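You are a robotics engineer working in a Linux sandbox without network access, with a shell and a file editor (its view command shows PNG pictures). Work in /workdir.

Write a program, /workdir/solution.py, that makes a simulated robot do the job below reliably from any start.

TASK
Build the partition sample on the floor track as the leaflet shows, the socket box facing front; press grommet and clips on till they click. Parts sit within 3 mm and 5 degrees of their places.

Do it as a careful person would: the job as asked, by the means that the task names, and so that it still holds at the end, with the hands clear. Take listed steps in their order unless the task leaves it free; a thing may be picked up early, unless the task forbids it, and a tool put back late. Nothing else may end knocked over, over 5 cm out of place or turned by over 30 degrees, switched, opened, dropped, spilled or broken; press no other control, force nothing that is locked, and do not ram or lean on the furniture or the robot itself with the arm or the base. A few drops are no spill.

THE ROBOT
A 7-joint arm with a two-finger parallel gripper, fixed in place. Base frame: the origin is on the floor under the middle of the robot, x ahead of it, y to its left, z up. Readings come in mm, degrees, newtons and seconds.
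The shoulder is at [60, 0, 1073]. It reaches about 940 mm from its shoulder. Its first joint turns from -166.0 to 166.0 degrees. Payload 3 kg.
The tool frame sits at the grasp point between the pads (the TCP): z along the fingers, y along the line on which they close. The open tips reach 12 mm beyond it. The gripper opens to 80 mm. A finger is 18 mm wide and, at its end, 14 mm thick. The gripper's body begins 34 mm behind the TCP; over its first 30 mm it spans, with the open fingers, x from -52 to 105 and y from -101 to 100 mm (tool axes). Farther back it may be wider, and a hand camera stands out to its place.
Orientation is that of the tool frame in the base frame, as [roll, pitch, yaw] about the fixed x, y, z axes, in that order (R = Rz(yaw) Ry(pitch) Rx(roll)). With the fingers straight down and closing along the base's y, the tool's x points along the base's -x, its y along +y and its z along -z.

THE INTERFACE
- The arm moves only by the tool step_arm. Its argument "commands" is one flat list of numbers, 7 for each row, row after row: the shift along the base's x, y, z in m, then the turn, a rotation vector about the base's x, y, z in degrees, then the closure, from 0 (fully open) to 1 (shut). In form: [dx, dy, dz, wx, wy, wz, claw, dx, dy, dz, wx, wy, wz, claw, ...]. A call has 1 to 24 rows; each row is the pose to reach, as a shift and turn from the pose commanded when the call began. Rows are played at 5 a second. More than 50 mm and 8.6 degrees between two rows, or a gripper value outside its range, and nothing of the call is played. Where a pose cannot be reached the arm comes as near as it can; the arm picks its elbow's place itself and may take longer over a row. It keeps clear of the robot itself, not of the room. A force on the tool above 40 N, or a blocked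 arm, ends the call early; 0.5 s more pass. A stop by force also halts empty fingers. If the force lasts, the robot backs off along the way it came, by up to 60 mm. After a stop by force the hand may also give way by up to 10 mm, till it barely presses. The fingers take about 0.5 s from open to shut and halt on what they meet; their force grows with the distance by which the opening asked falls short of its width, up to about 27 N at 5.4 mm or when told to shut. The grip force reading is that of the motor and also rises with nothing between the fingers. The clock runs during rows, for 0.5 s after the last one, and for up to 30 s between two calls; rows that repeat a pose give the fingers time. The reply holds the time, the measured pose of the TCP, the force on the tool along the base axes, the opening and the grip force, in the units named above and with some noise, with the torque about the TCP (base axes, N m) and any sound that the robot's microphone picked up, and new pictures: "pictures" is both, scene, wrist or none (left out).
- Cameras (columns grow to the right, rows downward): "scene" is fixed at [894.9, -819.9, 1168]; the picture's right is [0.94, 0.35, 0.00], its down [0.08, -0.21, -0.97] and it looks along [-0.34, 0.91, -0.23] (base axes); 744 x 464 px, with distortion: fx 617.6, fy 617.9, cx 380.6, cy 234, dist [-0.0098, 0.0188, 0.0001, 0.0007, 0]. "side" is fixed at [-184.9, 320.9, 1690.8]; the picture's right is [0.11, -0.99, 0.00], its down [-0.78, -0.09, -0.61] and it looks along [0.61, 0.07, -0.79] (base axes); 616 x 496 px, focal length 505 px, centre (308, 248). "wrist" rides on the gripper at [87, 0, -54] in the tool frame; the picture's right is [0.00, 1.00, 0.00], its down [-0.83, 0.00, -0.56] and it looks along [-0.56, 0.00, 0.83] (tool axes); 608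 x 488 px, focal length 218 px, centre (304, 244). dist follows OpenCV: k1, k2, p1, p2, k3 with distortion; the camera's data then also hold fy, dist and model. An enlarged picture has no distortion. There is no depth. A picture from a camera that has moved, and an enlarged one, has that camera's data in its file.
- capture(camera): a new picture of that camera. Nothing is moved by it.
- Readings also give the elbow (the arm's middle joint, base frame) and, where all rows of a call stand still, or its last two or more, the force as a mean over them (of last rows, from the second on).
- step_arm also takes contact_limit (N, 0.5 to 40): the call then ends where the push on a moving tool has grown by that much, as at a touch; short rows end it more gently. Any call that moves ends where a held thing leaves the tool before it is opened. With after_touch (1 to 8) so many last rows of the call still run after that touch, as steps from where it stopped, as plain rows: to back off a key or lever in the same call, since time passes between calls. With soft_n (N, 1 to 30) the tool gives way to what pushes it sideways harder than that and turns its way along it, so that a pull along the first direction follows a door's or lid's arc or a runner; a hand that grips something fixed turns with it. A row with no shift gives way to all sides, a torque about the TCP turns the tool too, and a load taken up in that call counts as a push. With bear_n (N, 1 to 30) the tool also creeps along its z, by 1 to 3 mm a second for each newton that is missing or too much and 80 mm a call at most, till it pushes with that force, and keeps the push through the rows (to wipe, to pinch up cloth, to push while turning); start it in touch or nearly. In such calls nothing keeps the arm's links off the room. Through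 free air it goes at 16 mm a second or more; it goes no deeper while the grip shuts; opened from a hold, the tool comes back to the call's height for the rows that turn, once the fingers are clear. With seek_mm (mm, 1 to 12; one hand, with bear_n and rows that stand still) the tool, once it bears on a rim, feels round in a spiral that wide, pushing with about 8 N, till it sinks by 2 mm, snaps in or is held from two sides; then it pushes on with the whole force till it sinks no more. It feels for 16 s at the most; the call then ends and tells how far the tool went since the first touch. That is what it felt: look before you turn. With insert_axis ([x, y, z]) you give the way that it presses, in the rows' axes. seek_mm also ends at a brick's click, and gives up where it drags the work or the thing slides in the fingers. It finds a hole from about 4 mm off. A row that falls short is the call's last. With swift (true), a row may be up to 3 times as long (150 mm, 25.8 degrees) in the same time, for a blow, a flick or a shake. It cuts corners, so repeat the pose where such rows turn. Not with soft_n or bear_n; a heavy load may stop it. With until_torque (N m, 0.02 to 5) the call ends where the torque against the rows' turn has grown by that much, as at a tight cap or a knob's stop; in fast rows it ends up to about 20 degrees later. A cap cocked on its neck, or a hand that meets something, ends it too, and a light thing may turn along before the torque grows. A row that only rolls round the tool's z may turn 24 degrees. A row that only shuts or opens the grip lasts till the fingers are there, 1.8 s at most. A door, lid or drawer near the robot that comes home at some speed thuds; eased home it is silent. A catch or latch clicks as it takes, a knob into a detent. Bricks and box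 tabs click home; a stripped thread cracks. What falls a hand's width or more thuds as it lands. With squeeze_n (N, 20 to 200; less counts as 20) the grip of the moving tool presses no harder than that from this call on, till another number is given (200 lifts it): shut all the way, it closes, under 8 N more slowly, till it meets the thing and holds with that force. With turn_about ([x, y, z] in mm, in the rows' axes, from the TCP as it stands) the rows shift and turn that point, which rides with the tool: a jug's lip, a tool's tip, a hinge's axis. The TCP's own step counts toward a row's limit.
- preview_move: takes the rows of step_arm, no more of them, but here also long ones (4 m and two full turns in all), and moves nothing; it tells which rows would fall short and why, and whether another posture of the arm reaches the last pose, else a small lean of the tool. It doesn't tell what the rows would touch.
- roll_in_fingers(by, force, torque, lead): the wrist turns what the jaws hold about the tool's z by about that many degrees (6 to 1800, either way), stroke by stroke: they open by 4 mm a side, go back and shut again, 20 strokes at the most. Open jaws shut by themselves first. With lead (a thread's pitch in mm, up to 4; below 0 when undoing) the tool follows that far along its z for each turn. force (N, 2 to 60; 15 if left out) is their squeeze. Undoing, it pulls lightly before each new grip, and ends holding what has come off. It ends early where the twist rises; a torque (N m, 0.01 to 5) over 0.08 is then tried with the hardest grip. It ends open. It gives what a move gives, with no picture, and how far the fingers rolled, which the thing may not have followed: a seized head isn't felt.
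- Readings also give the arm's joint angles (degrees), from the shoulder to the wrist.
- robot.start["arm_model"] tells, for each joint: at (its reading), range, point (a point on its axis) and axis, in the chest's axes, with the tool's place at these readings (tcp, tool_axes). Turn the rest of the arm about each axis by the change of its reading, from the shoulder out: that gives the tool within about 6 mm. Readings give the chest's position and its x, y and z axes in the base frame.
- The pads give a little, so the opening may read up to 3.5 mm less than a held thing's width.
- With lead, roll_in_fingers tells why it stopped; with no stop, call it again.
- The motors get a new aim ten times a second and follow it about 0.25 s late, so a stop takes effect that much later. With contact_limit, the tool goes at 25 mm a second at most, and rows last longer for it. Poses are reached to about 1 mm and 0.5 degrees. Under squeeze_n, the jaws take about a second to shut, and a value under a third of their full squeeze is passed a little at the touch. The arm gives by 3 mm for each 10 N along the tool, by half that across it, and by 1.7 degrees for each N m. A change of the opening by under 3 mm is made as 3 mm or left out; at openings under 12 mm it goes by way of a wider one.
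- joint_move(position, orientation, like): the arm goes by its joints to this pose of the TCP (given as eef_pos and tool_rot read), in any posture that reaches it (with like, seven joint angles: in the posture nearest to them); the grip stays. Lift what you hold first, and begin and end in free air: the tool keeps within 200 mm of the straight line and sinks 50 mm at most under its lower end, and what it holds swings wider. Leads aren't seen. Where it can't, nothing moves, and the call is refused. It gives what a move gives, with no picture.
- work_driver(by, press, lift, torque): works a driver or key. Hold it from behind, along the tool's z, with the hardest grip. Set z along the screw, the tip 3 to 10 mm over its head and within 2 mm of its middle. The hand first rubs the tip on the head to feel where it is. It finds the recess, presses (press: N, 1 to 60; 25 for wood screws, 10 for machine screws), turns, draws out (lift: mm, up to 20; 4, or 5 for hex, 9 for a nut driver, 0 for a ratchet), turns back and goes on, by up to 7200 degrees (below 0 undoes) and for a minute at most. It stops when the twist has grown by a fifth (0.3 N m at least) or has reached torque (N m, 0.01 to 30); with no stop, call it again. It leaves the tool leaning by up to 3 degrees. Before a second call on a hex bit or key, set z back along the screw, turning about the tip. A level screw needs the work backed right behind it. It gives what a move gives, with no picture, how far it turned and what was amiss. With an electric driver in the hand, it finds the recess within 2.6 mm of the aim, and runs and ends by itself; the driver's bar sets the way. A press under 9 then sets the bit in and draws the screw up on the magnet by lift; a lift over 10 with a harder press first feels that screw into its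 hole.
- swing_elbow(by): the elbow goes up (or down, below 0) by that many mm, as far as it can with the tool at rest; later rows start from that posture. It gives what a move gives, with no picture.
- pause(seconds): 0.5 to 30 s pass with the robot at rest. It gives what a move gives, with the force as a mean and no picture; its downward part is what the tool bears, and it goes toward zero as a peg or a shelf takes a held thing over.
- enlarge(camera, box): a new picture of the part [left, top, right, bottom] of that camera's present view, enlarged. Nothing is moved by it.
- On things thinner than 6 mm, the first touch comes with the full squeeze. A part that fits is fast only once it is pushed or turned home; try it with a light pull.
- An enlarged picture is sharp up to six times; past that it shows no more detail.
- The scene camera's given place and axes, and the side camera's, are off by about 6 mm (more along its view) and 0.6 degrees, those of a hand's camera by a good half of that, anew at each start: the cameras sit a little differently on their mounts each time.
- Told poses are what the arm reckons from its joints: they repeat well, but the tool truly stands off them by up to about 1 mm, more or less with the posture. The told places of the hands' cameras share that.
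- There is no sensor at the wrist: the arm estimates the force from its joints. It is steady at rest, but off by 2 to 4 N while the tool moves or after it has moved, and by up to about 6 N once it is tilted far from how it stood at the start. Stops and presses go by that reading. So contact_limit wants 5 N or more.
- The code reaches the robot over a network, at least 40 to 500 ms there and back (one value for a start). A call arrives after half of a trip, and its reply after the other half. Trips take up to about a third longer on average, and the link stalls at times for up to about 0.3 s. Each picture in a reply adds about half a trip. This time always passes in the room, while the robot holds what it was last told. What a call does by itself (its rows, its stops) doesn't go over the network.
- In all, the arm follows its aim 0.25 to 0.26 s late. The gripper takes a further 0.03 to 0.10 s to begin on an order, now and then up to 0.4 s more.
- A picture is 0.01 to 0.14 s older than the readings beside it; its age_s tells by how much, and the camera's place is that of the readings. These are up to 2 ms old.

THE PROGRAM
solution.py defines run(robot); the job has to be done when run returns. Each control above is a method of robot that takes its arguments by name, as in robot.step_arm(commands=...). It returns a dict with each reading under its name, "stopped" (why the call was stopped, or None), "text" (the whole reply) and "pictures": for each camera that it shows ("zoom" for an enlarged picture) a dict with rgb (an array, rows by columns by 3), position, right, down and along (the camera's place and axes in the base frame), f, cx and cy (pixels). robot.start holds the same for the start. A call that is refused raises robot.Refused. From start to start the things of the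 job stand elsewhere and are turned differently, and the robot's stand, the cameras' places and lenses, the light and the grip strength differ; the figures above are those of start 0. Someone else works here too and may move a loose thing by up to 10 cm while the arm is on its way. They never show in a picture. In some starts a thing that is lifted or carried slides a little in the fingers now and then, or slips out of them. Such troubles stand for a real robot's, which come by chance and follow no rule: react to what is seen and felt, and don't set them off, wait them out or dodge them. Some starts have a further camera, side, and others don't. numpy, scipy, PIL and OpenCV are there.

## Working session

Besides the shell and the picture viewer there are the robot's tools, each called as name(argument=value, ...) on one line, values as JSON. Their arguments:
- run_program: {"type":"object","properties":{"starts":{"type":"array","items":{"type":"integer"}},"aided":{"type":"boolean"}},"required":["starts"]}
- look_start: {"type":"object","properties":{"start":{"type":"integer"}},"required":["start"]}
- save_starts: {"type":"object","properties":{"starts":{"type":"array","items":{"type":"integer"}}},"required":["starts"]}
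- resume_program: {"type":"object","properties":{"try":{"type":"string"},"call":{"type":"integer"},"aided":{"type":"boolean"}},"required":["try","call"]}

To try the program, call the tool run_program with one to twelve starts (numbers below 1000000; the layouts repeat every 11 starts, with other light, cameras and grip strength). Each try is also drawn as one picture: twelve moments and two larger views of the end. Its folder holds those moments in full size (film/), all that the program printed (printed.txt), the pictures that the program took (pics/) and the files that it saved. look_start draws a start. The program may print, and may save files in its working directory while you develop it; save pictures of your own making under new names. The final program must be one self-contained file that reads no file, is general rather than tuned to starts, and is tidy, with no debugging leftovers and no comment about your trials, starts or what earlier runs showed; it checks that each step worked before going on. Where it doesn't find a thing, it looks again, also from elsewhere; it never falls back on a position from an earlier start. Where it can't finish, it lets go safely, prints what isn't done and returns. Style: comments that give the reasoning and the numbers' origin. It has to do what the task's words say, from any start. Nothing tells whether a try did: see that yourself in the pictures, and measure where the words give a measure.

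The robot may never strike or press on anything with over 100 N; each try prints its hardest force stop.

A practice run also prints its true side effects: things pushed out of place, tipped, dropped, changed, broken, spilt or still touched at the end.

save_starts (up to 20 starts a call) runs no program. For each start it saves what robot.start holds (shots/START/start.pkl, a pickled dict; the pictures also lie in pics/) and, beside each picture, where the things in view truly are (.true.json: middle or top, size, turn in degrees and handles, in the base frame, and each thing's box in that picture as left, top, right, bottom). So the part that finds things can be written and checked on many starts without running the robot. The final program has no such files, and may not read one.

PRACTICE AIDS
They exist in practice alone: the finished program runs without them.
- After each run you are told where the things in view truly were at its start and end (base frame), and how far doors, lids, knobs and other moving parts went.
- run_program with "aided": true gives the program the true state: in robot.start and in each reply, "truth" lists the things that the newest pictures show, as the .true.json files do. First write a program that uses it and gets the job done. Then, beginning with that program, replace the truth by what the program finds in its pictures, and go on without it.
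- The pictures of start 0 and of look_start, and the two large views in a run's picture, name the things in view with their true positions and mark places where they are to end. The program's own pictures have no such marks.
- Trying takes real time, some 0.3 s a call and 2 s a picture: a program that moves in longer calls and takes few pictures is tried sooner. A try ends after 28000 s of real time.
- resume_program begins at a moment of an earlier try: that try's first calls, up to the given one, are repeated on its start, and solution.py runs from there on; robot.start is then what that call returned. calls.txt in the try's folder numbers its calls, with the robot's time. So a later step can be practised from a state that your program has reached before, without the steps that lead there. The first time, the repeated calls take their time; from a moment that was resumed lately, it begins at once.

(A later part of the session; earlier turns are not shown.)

```bash
cd /workdir && cat src/e_tumble.py src/f_arm.py
```

```text
# ---------------------------------------------------------------------------
# Finding a part that has fallen and may lean on something, any way round. A swarm
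# of poses is scored on blurred pictures; the best breed as the pictures sharpen.
# ---------------------------------------------------------------------------

OUTLOOKS = unit(np.array([way for way in itertools.product(range(-2, 3), repeat=3) if np.abs(way).max() == 2]))
BREEDING = (10, 500, 10), (5, 150, 10), (2, 50, 8)        # the blur in pixels (about mm), the poses kept, the rounds


@functools.lru_cache(maxsize=None)
def sketches(shape):
    """From each outlook: 36 points on the edges that show, and a second point 1 mm along the edge from each."""
    found = []
    for eye in shape.middle + 400 * OUTLOOKS:
        local, along, _ = shape.edges(eye)
        seen = np.flatnonzero(shape.faces_eye(eye, local) & (np.abs((unit(local - eye) * along).sum(1)) < 0.95))
        seen = seen[np.linspace(0, len(seen) - 1, 36).astype(int)]
        found.append(np.vstack([local[seen], local[seen] + along[seen]]))
    return np.array(found, np.float32)


class Glimpse:
    """What a view shows of a kind of part: its colour, and the edges beside that colour."""

    def __init__(self, kind, view, things):
        self.shape, self.view = kind.shape, view
        colour = resemblance(hues(cv2.GaussianBlur(view.image, (0, 0), 1.5), view.mount), kind.colour).astype(np.float32)
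        gate = np.minimum(1, 0.1 + 2 * cv2.dilate(colour, np.ones((max(9, int(kind.shape.radius / 4)),) * 2)))
        # The hand, the leaflet's drawings and known parts of much the same colour would draw the swarm.
        alike = [t for t in things if isinstance(t, Part) and t.kind.colour and resemblance(np.array(t.kind.colour), kind.colour) > 0.3]
        for thing in alike + view.hand + [t for t in things if t.shape is LEAFLET.shape]:
            for solid in thing.shape.solids:
                pixels, depth = view.project(apply(thing.pose, solid))
                if depth.min() > 10:
                    outline = cv2.convexHull(pixels.round().astype(np.int32))
                    cv2.fillConvexPoly(colour, outline, 0)
                    cv2.polylines(gate, [outline], True, 0.1, 5)
                    if thing not in alike:
                        cv2.fillConvexPoly(gate, outline, 0.1)
        self.colour, self.edges = colour, streaks(view.image) * gate
        self.spread = self.filled = None

    def blur(self, reach):
        """Lets each edge count for about reach pixels round it, and for the next directions."""
        beside = np.maximum(np.roll(self.edges, 1, 0), np.roll(self.edges, -1, 0))
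        spread = np.maximum(self.edges, np.float32(np.exp(-1.5 / reach)) * beside)
        for layer, _ in itertools.product(spread, range(2 * reach)):
            np.maximum(layer, np.float32(np.exp(-1 / reach)) * cv2.dilate(layer, np.ones((3, 3))), out=layer)
        self.spread = np.pad(spread, ((0, 0), (1, 1), (1, 1)))
        self.filled = np.pad(cv2.GaussianBlur(self.colour, (0, 0), reach / 2), 1)

    def cells(self, pixels):
        """Rows and columns in a picture with a rim of one pixel, which stands for all that is outside."""
        return tuple(np.clip(pixels[..., 1 - k] + 1, 0, size + 1).astype(int) for k, size in enumerate(self.colour.shape))

    def score(self, poses):
        view, poses = self.view, (inv(self.view.camera) @ poses).astype(np.float32)
        eyes = -np.einsum('nij,ni->nj', poses[:, :3, :3], poses[:, :3, 3]) - self.shape.middle

        def pixels(local):
            seen = local @ poses[:, :3, :3].transpose(0, 2, 1) + poses[:, None, :3, 3]
            return np.float32(view.centre) + np.float32(view.f) * seen[..., :2] / np.maximum(seen[..., 2:], 1)

        points, ahead = np.split(pixels(sketches(self.shape)[(eyes @ OUTLOOKS.T).argmax(1)]), 2, axis=1)
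        ways = np.round(heading((ahead - points).T).T * DIRECTIONS / 180).astype(int) % DIRECTIONS
        inner = self.shape.inner[np.linspace(0, len(self.shape.inner) - 1, 16).astype(int)].astype(np.float32)
        return self.spread[(ways, *self.cells(points))].mean(1) + 0.3 * self.filled[self.cells(pixels(inner))].mean(1)


def swarm(kind, views, things, floor, half, last):
    """The poses at which a kind of part best matches the views: one swarm within half (mm) of
    floor's origin, and one that starts straight under the pose that the part had last."""
    shape, random = kind.shape, np.random.default_rng(0)
    glimpses = [Glimpse(kind, view, things) for view in views]

    def stir(poses, way, angle):
        """Random moves about the middle; none ends in the bench."""
        moves = np.tile(np.eye(4), (len(poses), 1, 1))
        size = random.uniform(0.2, 1, (len(poses), 1))
        moves[:, :3, :3] = Rotation.from_rotvec(random.normal(0, angle, (len(poses), 3)) * size, degrees=True).as_matrix()
        moves[:, :3, 3] = random.normal(0, way, (len(poses), 3)) * size
        poses = poses @ shift(*shape.middle) @ moves @ shift(*-shape.middle)
        poses[:, 2, 3] -= np.minimum(0, (poses[:, 2, :3] @ shape.corners.T).min(1) + poses[:, 2, 3] - floor[2, 3])
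        return poses

    def score(poses):
        return np.concatenate([sum(g.score(some) for g in glimpses) for some in np.array_split(poses, 1 + len(poses) // 2000)])

    def breed(poses, reach, count, rounds):
        scores = score(poses)
        poses, scores = poses[np.argsort(-scores)[:count]], np.sort(scores)[::-1][:count]
        for _ in range(rounds):
            young = stir(poses.repeat(3000 // count, 0), reach, np.degrees(1.3 * reach / shape.radius))
            marks = score(young).reshape(count, -1)
            better = marks.max(1) > scores
            poses[better] = young.reshape(count, -1, 4, 4)[better, marks.argmax(1)[better]]
            scores[better] = marks.max(1)[better]
        return poses[np.argsort(-scores)]

    # The first starts where the views agree on the part's colour and on edges.
    spots = apply(floor, block(range(-half, half, 8), range(-half, half, 8), range(8, 180, 8)))
    chance = np.ones(len(spots))
    for g in glimpses:
        pixels, depth = g.view.project(spots)
        sign = cv2.GaussianBlur(g.colour + g.edges.max(0), (0, 0), 0.25 * shape.radius * g.view.f / np.median(depth))
        chance *= np.pad(sign, 1, constant_values=2 * np.median(sign))[g.cells(pixels)] ** (6 / len(views))
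    poses = np.tile(np.eye(4), (30000, 1, 1))
    poses[:, :3, :3] = Rotation.random(len(poses), random).as_matrix()
    poses[:, :3, 3] = random.choice(spots, len(poses), p=chance / chance.sum())
    swarms = [stir(poses @ shift(*-shape.middle), 4, 1)]
    if last is not None:
        fallen = np.array([shift(z=z) @ last for z in np.linspace(floor[2, 3] - last[2, 3] - 30, 0, 100)])
        swarms.append(stir(fallen.repeat(100, 0), 25, 12))
    for stage in BREEDING:
        for g in glimpses:
            g.blur(stage[0])
        swarms = [breed(poses, *stage) for poses in swarms]
    return [pose for poses in swarms for pose in distinct(kind, poses)[:3]]


def distinct(kind, poses):
    """These poses but for those that are much like an earlier one, whichever way round."""
    found = []
    for pose in poses:
        ways = [pose @ way @ twin for way in kind.lookalikes for twin in kind.twins]
        if all(np.linalg.norm(apply(way - other, kind.shape.corners), axis=1).max() > 12 for way in ways for other in found):
            found.append(pose)
    return found


def lies_on(part, things, bench):
    """False for a part that would hang in the air, or be sunk in the bench or in something."""
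    return abs(min(lowest([part]) - bench, clearance([part], things, 6))) < 4.5


@functools.lru_cache(maxsize=None)
def jogs(shape):
    """Moves of up to 18 mm that keep some edges in place: along an axis, or about an edge of the shape's box."""
    moves, size = [], shape.high - shape.low
    for axis, way in itertools.product(np.eye(3), np.linspace(-18, 18, 25)):
        moves.append(shift(*way * axis))
        for corner in block(*zip(shape.low, shape.high)):
            if corner @ axis == shape.low @ axis:
                moves.append(shift(*corner) @ twist(np.r_[0, 0, 0, way * axis / max(40, max(size * (1 - axis)))]) @ shift(*-corner))
    return np.array(moves)


def fit_freely(part, views, others, bench):
    """Fits a part that may lie any way. It picks which way round, and says by how much, as turn_right_way does."""
    def refine(option):
        fit([(option, shift(*part.shape.middle), (4, 4, 4, 5, 5, 5))], views, others, (3, 2, 1.2, 0.7, 0.4))
        return option

    refine(part)
    for _ in range(3):           # some of its edges may have settled on a neighbour's
        search(part, np.eye(4), jogs(part.shape), views, others, 20, 1.2)
    options = [refine(Part(part.kind, part.pose @ way)) for way in part.kind.lookalikes]
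    share, count, _ = np.array([agreement(option, views, others, 0.7) for option in options]).T
    merits = (share - DOUBTFUL) * count / np.sqrt(count.max() + 1) + [2 * lies_on(option, others, bench) for option in options]
    if part.kind is BOX:
        merits += [np.clip(lugs_show(option, views, others), -1.5, 1.5) for option in options]
    if part.kind is PINK:        # the same every way, so its top is the higher edge
        merits = np.array([1000 * option.pose[2, 2] for option in options])
    part.pose = options[merits.argmax()].pose
    return np.inf if part.kind is PINK or len(merits) == 1 else merits.max() - np.sort(merits)[-2]


def square_up(part, views, others, bench):
    """A part that nearly rests on the bench does so exactly. A round one's spin can't be seen, and is chosen."""
    if part.kind in ROUND:
        part.pose = part.pose @ turn('z', heading(part.pose[2, :2]))
    for rest in part.kind.lies:
        tilt = np.cross(part.pose[:3, :3] @ rest[2, :3], (0, 0, 1))
        if part.pose[2, :3] @ rest[2, :3] > 0.99 and np.linalg.norm(tilt) * part.shape.radius < 2 and lowest([part]) < bench + 2:
            part.pose = moved(part.pose, level_axes(part), twist(np.r_[0, 0, 0, tilt]))
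            part.pose = shift(z=bench - lowest([part])) @ part.pose
            seat(part, views, others, 2)


def credence(part, views, things):
    """As worth. A fallen part may have pushed a known thing aside, so cutting through one only counts against it."""
    return worth(part, views, things) * is_new(part, things) * (3 + has_room(part, things)) / 4


def hunt_fallen(kind, rests, views, things, floor, half, last):
    """Parts of a kind, at rest or in any other pose, that the views seem to show, the surest first."""
    poses = [part.pose for part in hunt(kind, rests, views, things, floor, (half, half))]
    parts = [Part(kind, pose) for pose in distinct(kind, poses + swarm(kind, views, things, floor, half, last))]
    for part in parts:
        fit_freely(part, views, things, floor[2, 3])
    scores = [credence(part, views, things) for part in parts]
    trace('fallen', kind.name, [(round(score, 2), round(clearance([part], things, 6)), round(lowest([part]) - floor[2, 3]), part.middle.round()) for part, score in zip(parts, scores)])  # DEV
    poses = [parts[i].pose for i in np.argsort(scores)[::-1] if scores[i] > DOUBTFUL]
    return [Part(kind, pose) for pose in distinct(kind, poses)]


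# ---------------------------------------------------------------------------
# The arm: its geometry, and the calls that move it.
# ---------------------------------------------------------------------------


def pointing_down(yaw, lean=0.0):
    """A tool whose camera looks toward yaw; lean above 0 lifts the camera and steepens its view."""
    return turn('z', yaw) @ np.diag([-1.0, 1, -1, 1]) @ turn('y', lean)


class Chain:
    """The joints as the robot describes them; all methods work on many postures at once."""

    def __init__(self, start):
        model = start['arm_model']
        chest = shift(*start['chest position'])
        chest[:3, :3] = np.array(start['chest axes']).T
        self.at = np.array(model['at'])
        self.points = apply(chest, model['point'])
        self.axes = unit(np.array(model['axis']) @ chest[:3, :3].T)
        self.tool = shift(*model['tcp'])
        self.tool[:3, :3] = Rotation.from_matrix(np.array(model['tool_axes']).T).as_matrix()
        self.tool = chest @ self.tool
        self.shoulder = self.points[0]
        # The robot picks its own elbow, so leave it room at every stop and count on plain postures only: the elbow
        # up, short of the stretched arm (fourth joint at 27), and the wrist not flipped over (sixth joint at 0).
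        self.low, self.high = (np.array(model['range']) + (9, -9)).T
        self.low[2:6], self.high[[2, 4]] = (-30, 36, -90, 10), (30, 90)
        wrist = apply(inv(self.tool), self.points[4])
        self.wrist_aside, self.wrist_back = np.hypot(*wrist[:2]), -wrist[2]
        self.span = np.linalg.norm(self.forward(self.low[None])[1][0, 4] - self.shoulder)

    def may_reach(self, poses):
        """A quick test that sorts out tool poses whose wrist lies beyond the stretched arm."""
        to = self.shoulder - poses[:, :3, 3] + self.wrist_back * poses[:, :3, 2]
        along = (to * poses[:, :3, 2]).sum(1)
        return np.hypot(np.linalg.norm(np.cross(to, poses[:, :3, 2]), axis=1) - self.wrist_aside, along) < self.span

    def forward(self, joints):
        """The tool's poses, and the joints' points and axes."""
        n = len(joints)
        pose = np.tile(np.eye(4), (n, 1, 1))
        points, axes = np.zeros((n, 7, 3)), np.zeros((n, 7, 3))
        for i, angle in enumerate(np.radians(joints - self.at).T):
            points[:, i] = pose[:, :3, :3] @ self.points[i] + pose[:, :3, 3]
            axes[:, i] = pose[:, :3, :3] @ self.axes[i]
            cross = np.cross(np.eye(3), self.axes[i])
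            step = np.tile(np.eye(4), (n, 1, 1))
            step[:, :3, :3] += np.sin(angle)[:, None, None] * cross + (1 - np.cos(angle))[:, None, None] * (cross @ cross)
            step[:, :3, 3] = self.points[i] - step[:, :3, :3] @ self.points[i]
            pose = pose @ step
        return pose @ self.tool, points, axes

    def solve(self, goals, near=None, leeway=0.0):
        """Postures with the elbow up for these tool poses, and which of them are reached.
        leeway: how many degrees of the room at the stops may be used."""
        goals, low, high = np.array(goals), self.low - leeway, self.high + leeway
        if near is None:
            wrist = goals[:, :3, 3] - 200 * goals[:, :3, 2] - self.shoulder
            azimuth = heading(wrist.T)
            roll = (azimuth - heading(goals[:, :3, 1].T) + 90 + 225) % 360 - 225
            joints = np.tile([0.0, 15, 0, 105, 0, 60, 0], (len(goals), 1))
            joints[:, 0], joints[:, 6] = azimuth, roll
        else:
            joints = np.array(np.broadcast_to(near, (len(goals), 7)), float)
        for step in range(45):
            joints = np.clip(joints, low, high)
            poses, points, axes = self.forward(joints)
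            # A radian of turn counts like 300 mm of way.
            error = np.c_[goals[:, :3, 3] - poses[:, :3, 3], 300 * Rotation.from_matrix(
                goals[:, :3, :3] @ poses[:, :3, :3].transpose(0, 2, 1)).as_rotvec()]
            slopes = np.concatenate([np.cross(axes, poses[:, None, :3, 3] - points), 300 * axes], 2)
            ease = np.zeros_like(joints)
            if step < 30:
                ease[:, 2] = -0.3 * joints[:, 2]
                ease += 0.3 * (np.clip(joints, self.low + 15, self.high - 15) - joints)
            ease = np.radians(ease)
            rest = error - np.einsum('nj,njk->nk', ease, slopes)
            share = np.linalg.solve(slopes.transpose(0, 2, 1) @ slopes + 100 * np.eye(6), rest[..., None])
            change = np.degrees(ease + (slopes @ share)[..., 0])
            joints = joints + change / np.maximum(1, np.abs(change).max(1, keepdims=True) / 25)
        return np.clip(joints, low, high), np.linalg.norm(error, axis=1) < 1

    def strain(self, joints):
        """0 for an easy posture, about 1 for each joint at its stop."""
        room = np.minimum(joints - self.low, self.high - joints)
        return (np.clip(1 - room / 25, 0, 1) ** 2).sum(-1) + (joints[..., 4] / 120) ** 2

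    def forearm(self, joints):
        """Middles of balls of 58 mm that hold the forearm. It bows out to the side toward the wrist."""
        _, points, axes = self.forward(np.atleast_2d(joints))
        return np.stack([points[:, 4] + share * (points[:, 3] - points[:, 4]) + side * axes[:, 5]
                         for share in (0, 0.15, 0.3, 0.5, 0.75) for side in (-75, 0, 75)], 1)


class Arm:
    """Moves are given from the measured pose, so a call that stopped short leaves no error behind."""

    def __init__(self, robot):
        self.robot = robot
        self.chain = Chain(robot.start)
        self.mount = Mount()
        self.opening = 80.0
        self.clicks = 0
        self.note(robot.start)
        self.lens = robot.start['pictures']['wrist']
        self.seat = inv(self.pose) @ camera_of(self.lens)

    def note(self, reply):
        self.pose = shift(*reply['eef_pos'])
        self.pose[:3, :3] = Rotation.from_euler('xyz', reply['tool_rot'], degrees=True).as_matrix()
        self.joints = np.array(reply['joint angles'])
        self.width, self.squeeze = reply['width'], reply['grasp_force']
        self.force, self.torque = np.array(reply['wrist_force']), np.array(reply['ft_torque'])
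        self.stopped = reply['stopped']
        self.text = reply['text']
        self.time = reply.get('time_s')  # DEV
        self.clicks += any(word in str(reply.get('heard')) for word in ('snap', 'click'))
        trace('reply', {k: v for k, v in reply.items() if k not in KNOWN and v})  # DEV
        return reply

    def follow(self, poses, **options):
        """Plays these tool poses as rows; False if the robot stopped on the way."""
        poses = list(poses)
        if poses and (np.array(apart(self.pose, poses[0])) > (45, 8)).any():
            poses[:1] = straight(self.pose, poses[0], 10)
        while poses:
            rows, start = [], self.pose
            for pose in poses[:24]:
                rows += list((pose[:3, 3] - start[:3, 3]) / 1000)
                rows += list(Rotation.from_matrix(pose[:3, :3] @ start[:3, :3].T).as_rotvec(degrees=True))
                rows.append(1 - self.opening / 80)
            poses = poses[24:]
            self.note(self.robot.step_arm(commands=[float(v) for v in rows], **options))
            if self.stopped or 'out of reach' in self.text:
                return False
        return True

    def line(self, goal, step=25.0, **options):
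        """Goes straight to a pose, by step mm a row."""
        return self.follow(straight(self.pose, goal, step), **options)

    def feel(self, goal, step=4.0, limit=8.0):
        """Goes straight to a pose unless it touches something. The force reading wanders by 4 N."""
        return self.line(goal, step, contact_limit=limit)

    def lift_elbow(self):
        """The robot lets its elbow sink sideways as the wrist turns, which costs reach."""
        if abs(self.joints[2]) > 25:
            self.note(self.robot.swing_elbow(by=200))

    def settle(self, goal, within=0.2):
        """Takes out the last half millimetre that a move leaves."""
        for _ in range(3):
            way, angle = apart(self.pose, goal)
            if (way < within and angle < 0.15) or not self.line(goal):
                break

    def grip(self, opening):
        self.opening = float(np.clip(opening, 0, 80))
        self.follow([self.pose] * 3)

    def rest(self):
        """Lets the arm come to rest and returns the mean force on it."""
        self.note(self.robot.pause(seconds=0.5))
        return self.force

    def imagine(self, tool, width=None):
        """The view that the hand camera would have from a tool pose, without a picture."""
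        camera = tool @ self.seat
        picture = dict(self.lens, position=camera[:3, 3], right=camera[:3, 0], down=camera[:3, 1], along=camera[:3, 2])
        return View(picture, self.mount, tool, self.width if width is None else width)

    def photo(self, points=None):
        """A picture by the hand camera, enlarged to these points or else whole."""
        rows, columns = self.lens['rgb'].shape[:2]
        size = np.array([columns, rows])
        low, span = np.zeros(2), size
        if points is not None:
            pixels = np.clip(self.imagine(self.pose).project(points)[0], 0, size)
            # Enlarging is sharp up to six times; the margin covers the camera's seat.
            span = size * np.clip(((np.ptp(pixels, axis=0) + 14) / size).max(), 1 / 6, 1)
            low = np.clip((pixels.min(0) + pixels.max(0) - span) / 2, 0, size - span)
        reply = self.robot.enlarge(camera='wrist', box=[int(v) for v in np.r_[low, low + span]])
        view = View(reply['pictures']['zoom'], self.mount, self.pose, self.width)
        keep(view, reply)  # DEV
        return view
```

```bash
cd /workdir && cat src/g_moves.py src/g_survey.py
```

```text
# ---------------------------------------------------------------------------
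# Moving about the bench without touching anything.
# ---------------------------------------------------------------------------

BENCH = 740.0            # a workbench's usual height; it is measured with the floor track
LEEWAY = 5.0             # degrees by which a move may come nearer to the joints' stops than a plan
# The robot's own column, and the mast on the back corner of its stand.
STAND = Thing(Shape([drum(105, (740, 1170), 60, 0), drum(30, (740, 1800), -165, 170)]), np.eye(4))


class Trouble(Exception):
    """A step that didn't work out; the job looks again and goes on from what it sees.
    weight: how much of the patience it uses up."""

    def __init__(self, text, weight=1):
        super().__init__(text)
        self.weight = weight


class Mover:
    """Knows what stands on the bench and takes the hand, and what it holds, round it."""

    def __init__(self, robot):
        self.arm = Arm(robot)
        self.chain = self.arm.chain
        self.bench = BENCH
        self.tallest = LEAFLET.shape.high[2] + 15        # how high a thing may stand of which nothing is known
        self.fixtures = []       # the floor track, the leaflet, the rack and the holder
        self.parts = []
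        self.held = None

    def things(self, but=()):
        return [t for t in self.fixtures + self.parts if t is not self.held and t not in but]

    def moving(self, tool):
        """The hand and its load with the tool at this pose."""
        return hand_at(tool, self.arm.width) + ([Thing(self.held.shape, tool @ self.held.pose)] if self.held else [])

    def arm_room(self, joints, things):
        """The gap between the forearm and these things or the bench."""
        balls = self.chain.forearm(joints).reshape(-1, 3)
        gaps = [t.shape.gap(apply(inv(t.pose), balls)).min() for t in things]
        return min(gaps + [balls[:, 2].min() - self.bench]) - 58

    def room(self, poses, joints, enough=25.0):
        """The smallest gap along a way. Loose things may have been moved since they were
        seen, so all that moves should also stay over the tallest of them."""
        things = self.things()
        least = min(enough, self.arm_room(joints, things))
        for pose in poses:
            moving = self.moving(pose)
            least = min(clearance(moving, things + [STAND], least), max(lowest(moving) - self.bench - self.tallest + 15, 8))
        return least

    def sweep(self, start, end, joints, end_joints):
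        """Tool poses along which the joints turn evenly; that way the wrist unwinds as it must."""
        poses = self.chain.forward(np.linspace(joints, end_joints, 100))[0]
        # Rows of 32 mm or 7 degrees at most, shorter at both ends so that the load isn't jerked.
        steps = [max(way / 32, angle / 7, 1e-6) for way, angle in map(apart, poses[:-1], poses[1:])]
        done = np.r_[0, np.cumsum(steps)]
        n = int(done[-1]) + 3
        pace = np.minimum(1, np.minimum(np.arange(1, n + 1), np.arange(n, 0, -1)) / 3)
        shares = np.interp(np.cumsum(pace) / pace.sum() * done[-1], done, np.linspace(0, 1, 100))
        joints = joints + np.outer(shares, end_joints - joints)
        # The model is a millimetre off; blend that out so that both ends are exact.
        first, last = inv(poses[0]) @ start, inv(poses[-1]) @ end
        poses = self.chain.forward(joints)[0]
        return [pose @ between(first, last, share) for pose, share in zip(poses, shares)], joints

    def ascent(self, pose, height, near=None, step=20.0):
        """The way from a pose up till all that moves is this high over the bench, and the posture at its
        top. It leads straight up as far as the arm can; then it veers, turns or rights the tool as needed."""
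        inward, place = unit((self.chain.shoulder - pose[:3, 3]) * (1, 1, 0)), shift(*pose[:3, 3])
        upright = place @ pointing_down(heading(pose[:3, 1]) - 90)
        turns = [pose, between(pose, upright, 0.5), upright] + [place @ turn('z', a) @ inv(place) @ pose for a in both(25)]
        turns = [shift(z=max(0, self.bench + height - lowest(self.moving(turned)))) @ turned for turned in turns]
        tops = [shift(*inward * way) @ turned for turned in turns for way in (0, 15, 30, 60, 120, 200, -40)]
        knees = [between(pose, tops[0], share) for share in np.linspace(1, 0, 8)]
        joints, reached = self.chain.solve(tops + knees, near, LEEWAY)
        for i in np.flatnonzero(reached[:len(tops)]):
            knee = knees[np.argmax(np.r_[reached[len(tops):-1], True])]
            return [pose] + straight(pose, knee, step) + straight(knee, tops[i], step), joints[i]
        return None

    def way(self, goal, joints, height):
        """Up to a height, across, and down: the room that it leaves and its three legs."""
        arm = self.arm
        start = self.ascent(arm.pose, height, arm.joints) if height else ([arm.pose], arm.joints)
        end = self.ascent(goal, height, joints) if height else ([goal], joints)
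        if not start or not end:
            return -1, None
        up, down = start[0][1:], end[0][-2::-1]
        across, postures = self.sweep(start[0][-1], end[0][-1], start[1], end[1])
        things = self.things() + [STAND]
        if any(clearance(self.moving(pose), things, 2) < 0 for pose in up + down[:-1]):
            return -1, None
        return self.room(across, postures), (up, across, down)

    def travel(self, goal):
        """Takes the tool to a pose in free air by the lowest way that is clear. Where the
        robot can't follow that way, it goes on by another one."""
        arm = self.arm
        joints, reached = self.chain.solve([goal], leeway=LEEWAY)
        heights = [0, 165, 195, 230, 290, 370] if reached[0] else []
        for _ in range(3):
            best = -1, None, None
            for height in heights:
                room, legs = self.way(goal, joints[0], height)
                if room > best[0] + 2:
                    best = room, legs, height
                if room >= 24:
                    break
            if best[0] < 3:
                break
            up, across, down = best[1]
            heights.remove(best[2])
            if arm.follow(up + across):
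                arm.lift_elbow()
                if down or apart(arm.pose, goal)[0] > 1.5:
                    arm.follow(down or [goal])
            trace('travel', len(up), len(across), len(down), 'room %.0f' % best[0], arm.joints)  # DEV
            if arm.stopped:
                raise Trouble('the arm was stopped on its way')
            if max(apart(arm.pose, goal)) < 4:
                return
        raise Trouble('there is no way to a pose')

    def rise(self, height):
        """Goes up till all that moves is this high over the bench, or as far as the arm can."""
        arm = self.arm
        way = self.bench + height - lowest(self.moving(arm.pose))
        if way > 1:
            up = self.ascent(arm.pose, height, arm.joints, 12)
            arm.follow(up[0][1:] if up else straight(arm.pose, shift(z=way) @ arm.pose, 12))

    def facing(self, target, yaw, lean, distance):
        """The tool pose that has target 14 degrees above the picture's middle, well clear of the fingers."""
        pose = pointing_down(yaw, lean)
        return shift(*target - apply(pose @ self.arm.seat, distance * unit(np.array([0, -0.25, 1])))) @ pose

    def turn_to(self, target, yaw, lean, distance):
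        """Brings the camera to face target, as near to this yaw and lean as is easy; False if it can't."""
        tries = np.array(list(itertools.product(range(-180, 180, 15), range(-30, 41, 10), (1, 1.3))))
        poses = [self.facing(target, yaw + turned, leant, distance * farther) for turned, leant, farther in tries]
        joints, reached = self.chain.solve(poses)
        cost = np.abs(tries[:, 0]) / 45 + np.abs(tries[:, 1] - lean) / 12 + 4 * tries[:, 2] + self.chain.strain(joints)
        good = (i for i in np.argsort(cost) if reached[i] and self.room([poses[i]], joints[i]) >= 24)
        for i in itertools.islice(good, 0, 12, 4):
            with contextlib.suppress(Trouble):
                self.travel(poses[i])
                self.arm.rest()
                return True
        return False


# ---------------------------------------------------------------------------
# Looking over the bench, at first and whenever something isn't where it was.
# ---------------------------------------------------------------------------

FIELD = 660.0, 350.0     # how far along and across the floor track parts are looked for: the whole bench
# How the kit comes laid out, the plainest parts first. Any other way of lying is tried after these.
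LAID_OUT = {GREEN: shift(z=SHELF), PINK: shift(z=SHELF), HEAD: np.eye(4), WOOL: np.eye(4), BOX: np.eye(4),
            CONDUIT: shift(z=SHELF), STUD: np.eye(4), CLIP: CLIP.resting(turn('y', 90)), GROMMET: np.eye(4)}
SIDES = 0, 70, -70, 140  # from where to look at a thing in turn, in degrees from the way that the arm reaches


def outline(*things, margin=8.0):
    """Points that a picture of these things has to take in."""
    return np.vstack([apply(t.pose, block(*zip(t.shape.low - margin, t.shape.high + margin))) for t in things])


class Surveyor(Mover):

    def __init__(self, robot):
        super().__init__(robot)
        self.base = self.home = None     # the floor track, and its pose as first measured
        self.built = {}                  # the parts that are in, by the name of their place
        self.lost = []                   # the kinds of the parts that are missing, and where they were last
        self.trodden = None              # corners of the rectangle in which things have stood, in the track's frame

    def loose(self):
        return [part for part in self.parts if part is not self.held and part not in self.built.values()]

    def look(self, target, points, sides):
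        """Pictures of these points. Each side is a turn from the way that the arm reaches, a lean and a distance."""
        outward = heading(target - self.chain.shoulder)
        return [self.arm.photo(points) for turned, lean, distance in sides
                if self.turn_to(target, outward + turned, lean, distance)]

    def far_side(self):
        """Across the floor track, away from the robot."""
        floor = self.floor()
        return floor[:3, 1] * np.sign(floor[:3, 1] @ (floor[:3, 3] - self.chain.shoulder))

    def sweep_bench(self, turned=0.0):
        """Pictures in a zigzag along the bench, so that each spot is seen from several places."""
        views, floor, back = [], self.floor(), self.far_side()
        for k, along in enumerate(np.linspace(-430, 430, 6)):
            target = apply(floor, (along, 0, PLATE)) + 60 * (-1) ** k * back
            if self.turn_to(target, heading(back) + turned * (-1) ** k, (20, 0)[k % 2], 440):
                views.append(self.arm.photo(apply(floor, block((along - 200, along + 200), both(240), (0, 120)))))
        return views

    def floor(self):
        return self.base.pose @ shift(z=-PLATE)

    def find_track(self):
        """The fixed camera is aimed at the work, so the search begins on its axis."""
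        scene = camera_of(self.arm.robot.start['pictures']['scene'])
        aim = scene[:3, 3] + scene[:3, 2] * (BENCH + 110 - scene[2, 3]) / scene[2, 2] - self.chain.shoulder
        for swing, reach in [(0, np.clip(np.hypot(*aim[:2]), 400, 700))] + [(a, 520) for a in (25, -25, 60, -60, 100, -100)]:
            spot = shift(*self.chain.shoulder[:2], BENCH) @ turn('z', heading(aim) + swing) @ shift(reach)
            views = self.look(spot[:3, 3], None, [(0, 0, 480)])
            for base in hunt(BASE, [shift(z=PLATE)], views, [], spot, (450, 450)):
                if worth(base, views, []) > 0.55:
                    return base, views
        raise Trouble('the floor track was not found')

    def find_leaflet(self, views):
        """It is the tallest thing on the bench, so the hand stays high till it is found. Its plain outline
        is easily matched by chance; the real one scores 0.8. The search begins behind the floor track."""
        for along, across in ((0, 300), (-400, 300), (400, 300), (-550, 0), (550, 0)):
            target = apply(self.floor(), (along, 0, 140)) + across * self.far_side()
            views += self.look(target, None, [(30, -20, 480), (-30, -20, 480)])
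            for sheet in hunt(LEAFLET, [np.eye(4)], views, self.fixtures, self.floor(), (FIELD[0], FIELD[1] + 100), 3):
                if worth(sheet, views, self.fixtures) > 0.68:
                    self.fixtures.append(sheet)
                    self.tallest = SHELF + GREEN.shape.high[2]
                    return

    def survey(self):
        """Finds the floor track, the leaflet and all the parts, and calibrates the hand camera; returns its views."""
        arm = self.arm
        arm.opening = 0.0                # shut fingers hide the least
        self.base, views = self.find_track()
        self.fixtures.append(self.base)
        views += self.sweep_bench()
        arm.mount.tint = np.median(np.vstack([view.image[::8, ::8].reshape(-1, 3) for view in views]), axis=0)
        calibrate(self.base, views, [], arm.mount)
        self.find_leaflet(views)
        # Views from all round, near and far, tell the camera's shift from its turn.
        views += self.look(self.base.pose[:3, 3], outline(self.base), [
            (0, -20, 330), (-90, 35, 260), (-90, -20, 420), (90, -20, 330), (90, 35, 420), (0, 30, 260)])
        calibrate(self.base, views, self.fixtures, arm.mount)
        turn_to_front(self.base, views, self.fixtures)
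        self.home, self.bench = self.base.pose, self.floor()[2, 3]
        trace('calibrated', self.home[:3, 3], heading(self.home[:3, 0]), six(twist(arm.mount.six)), agreement(self.base, views))  # DEV
        for sheet in self.things([self.base]):
            seat(sheet, views, self.fixtures, 12)
            self.fixtures.append(Thing(PROP, sheet.pose))
        for kind, rest in LAID_OUT.items():
            wanted = sum(place.kind is kind for place in PLACES)
            missing = wanted - self.gather(kind, wanted, rest, views)
            self.lost += [(kind, None)] * missing
        feet = [thing for thing in self.things() if thing.shape not in (GREEN.shape, PINK.shape)]
        feet = np.vstack([apply(inv(self.home) @ thing.pose, thing.shape.corners)[:, :2] for thing in feet])
        self.trodden = feet.min(0), feet.max(0)
        return views

    def gather(self, kind, wanted, rest, views):
        """Takes up to wanted parts that the views show into the list of known things; returns how many."""
        count = 0
        for part in hunt(kind, [rest], views, self.things(), self.floor(), FIELD, wanted):
            if count < wanted and self.inspect(part, views):
                count += 1
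                self.note(part, views)
        return count

    def look_closer(self, part, turned):
        return self.look(part.middle, outline(part, margin=20), [(turned, -5, 270)])

    def inspect(self, part, views):
        """Looks closer, from side after side, till it is clear that a part is there and which way round."""
        others, close = self.things(), []
        for turned in SIDES + (None,):
            lead = turn_right_way(part, views + close, others)
            score = worth(part, close or views, others)
            trace('inspect', part.kind.name, '%.2f lead %.1f' % (score, lead), [v.number for v in close])  # DEV
            if score > SURE and lead > 2 or turned is None or len(close) > 1 and lead > 2:
                return score > DOUBTFUL + 0.05
            close += self.look_closer(part, turned)
            seat(part, views + close, others)

    def examine(self, part, views):
        """The same for a part that may lie any way; returns its credence."""
        others, close = self.things(), []
        for turned in SIDES:
            close += self.look_closer(part, turned)
            if len(close) > 1 and (fit_freely(part, views + close, others, self.bench) > 2
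                                   or credence(part, close, others) < DOUBTFUL):
                break
        square_up(part, views + close, others, self.bench)
        trace('examine', part.kind.name, '%.2f' % credence(part, close or views, others), apply(inv(self.home), part.middle), 'up', part.pose[2, :3], 'low %.1f' % (lowest([part]) - self.bench), [v.number for v in close])  # DEV
        return credence(part, close or views, others)

    def on_shelf(self, part):
        return part.pose[2, 2] > 0.995 and abs(part.pose[2, 3] - self.bench - SHELF) < 3

    def note(self, part, views):
        """Adds a part to the known things, and the rack or the holder that it stands in."""
        self.parts.append(part)
        trace('found', part.kind.name, part.middle, heading(part.pose[:3, 0]), part.pose[2, :3])  # DEV
        if part.kind is CONDUIT and self.on_shelf(part):
            spot = shift(*part.middle[:2], self.bench)
            self.fixtures += hunt(HOLDER, [np.eye(4)], views, self.fixtures, spot, (6, 6))[:1]
        if part.kind in BOARDS and self.on_shelf(part) and not any(t.shape is RACK.shape for t in self.fixtures):
            racks = [Part(RACK, part.pose @ inv(slot)) for slot in SLOTS]
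            self.fixtures.append(max(racks, key=lambda rack: agreement(rack, views, self.things(), 1.5).share))
        if part.kind is PINK and part.pose[:3, 0] @ self.home[:3, 0] < 0:
            part.pose = part.pose @ HALF_Z       # it looks the same both ways; leave it as it stands

    def forget(self, part):
        """The part no longer counts as built in."""
        self.built = {name: other for name, other in self.built.items() if other is not part}

    def lose(self, part):
        self.lost.append((part.kind, self.arm.pose @ part.pose if part.held else part.pose))
        self.parts.remove(part)
        self.forget(part)
        if part is self.held:
            self.held = None

    def review(self, views):
        """Checks that the loose parts in these views still stand where they did; False if one doesn't."""
        others, still = self.things(), True
        for part in self.loose():
            seen = agreement(part, views, others, 1.0)
            if seen.count > max(40, 0.5 * seen.offered, 0.2 * len(part.shape.marks)) and seen.share < DOUBTFUL:
                seat(part, views, others, 6)
                trace('review', part.kind.name, seen, worth(part, views, others), [v.number for v in views])  # DEV
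                if worth(part, views, others) < DOUBTFUL + 0.05:
                    self.lose(part)
                    still = False
        return still

    def seek(self, kind, last):
        """Looks for a part under the pose that it had last, and then tile by tile over the bench.
        A doubtful match is only taken if there is no better one anywhere."""
        tiles = [apply(self.floor(), (along, 0, 0)) + across * self.far_side() for along in (0, -400, 400) for across in (-110, 190)]
        if last is not None:
            under = np.r_[apply(last, kind.shape.middle)[:2], self.bench]
            tiles = [under] + sorted(tiles, key=lambda tile: np.linalg.norm(tile - under))
        rests = [kind.resting(rest) for rest in kind.rests] + [LAID_OUT[kind]] * (kind in (GREEN, PINK, CONDUIT))
        best, found = DOUBTFUL + 0.05, None
        for tile in tiles:
            sides = [(turned, lean, 400) for turned, lean in ((0, 20), (60, -5), (-60, -5), (150, 0))]
            views = self.look(tile, tile + drum(220, (0, 150)), sides)
            for part in hunt_fallen(kind, rests, views, self.things(), shift(*tile), 230, last)[:2] if views else ():
                score = self.examine(part, views) if best < SURE else 0
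                if score > best:
                    best, found = score, (part, views)
            if best > SURE:
                break
        if not found:
            raise Trouble('the %s was not found' % kind.name, 4)
        self.note(*found)
        self.review(found[1])            # only now, as the part may hide others
        return found[0]
```

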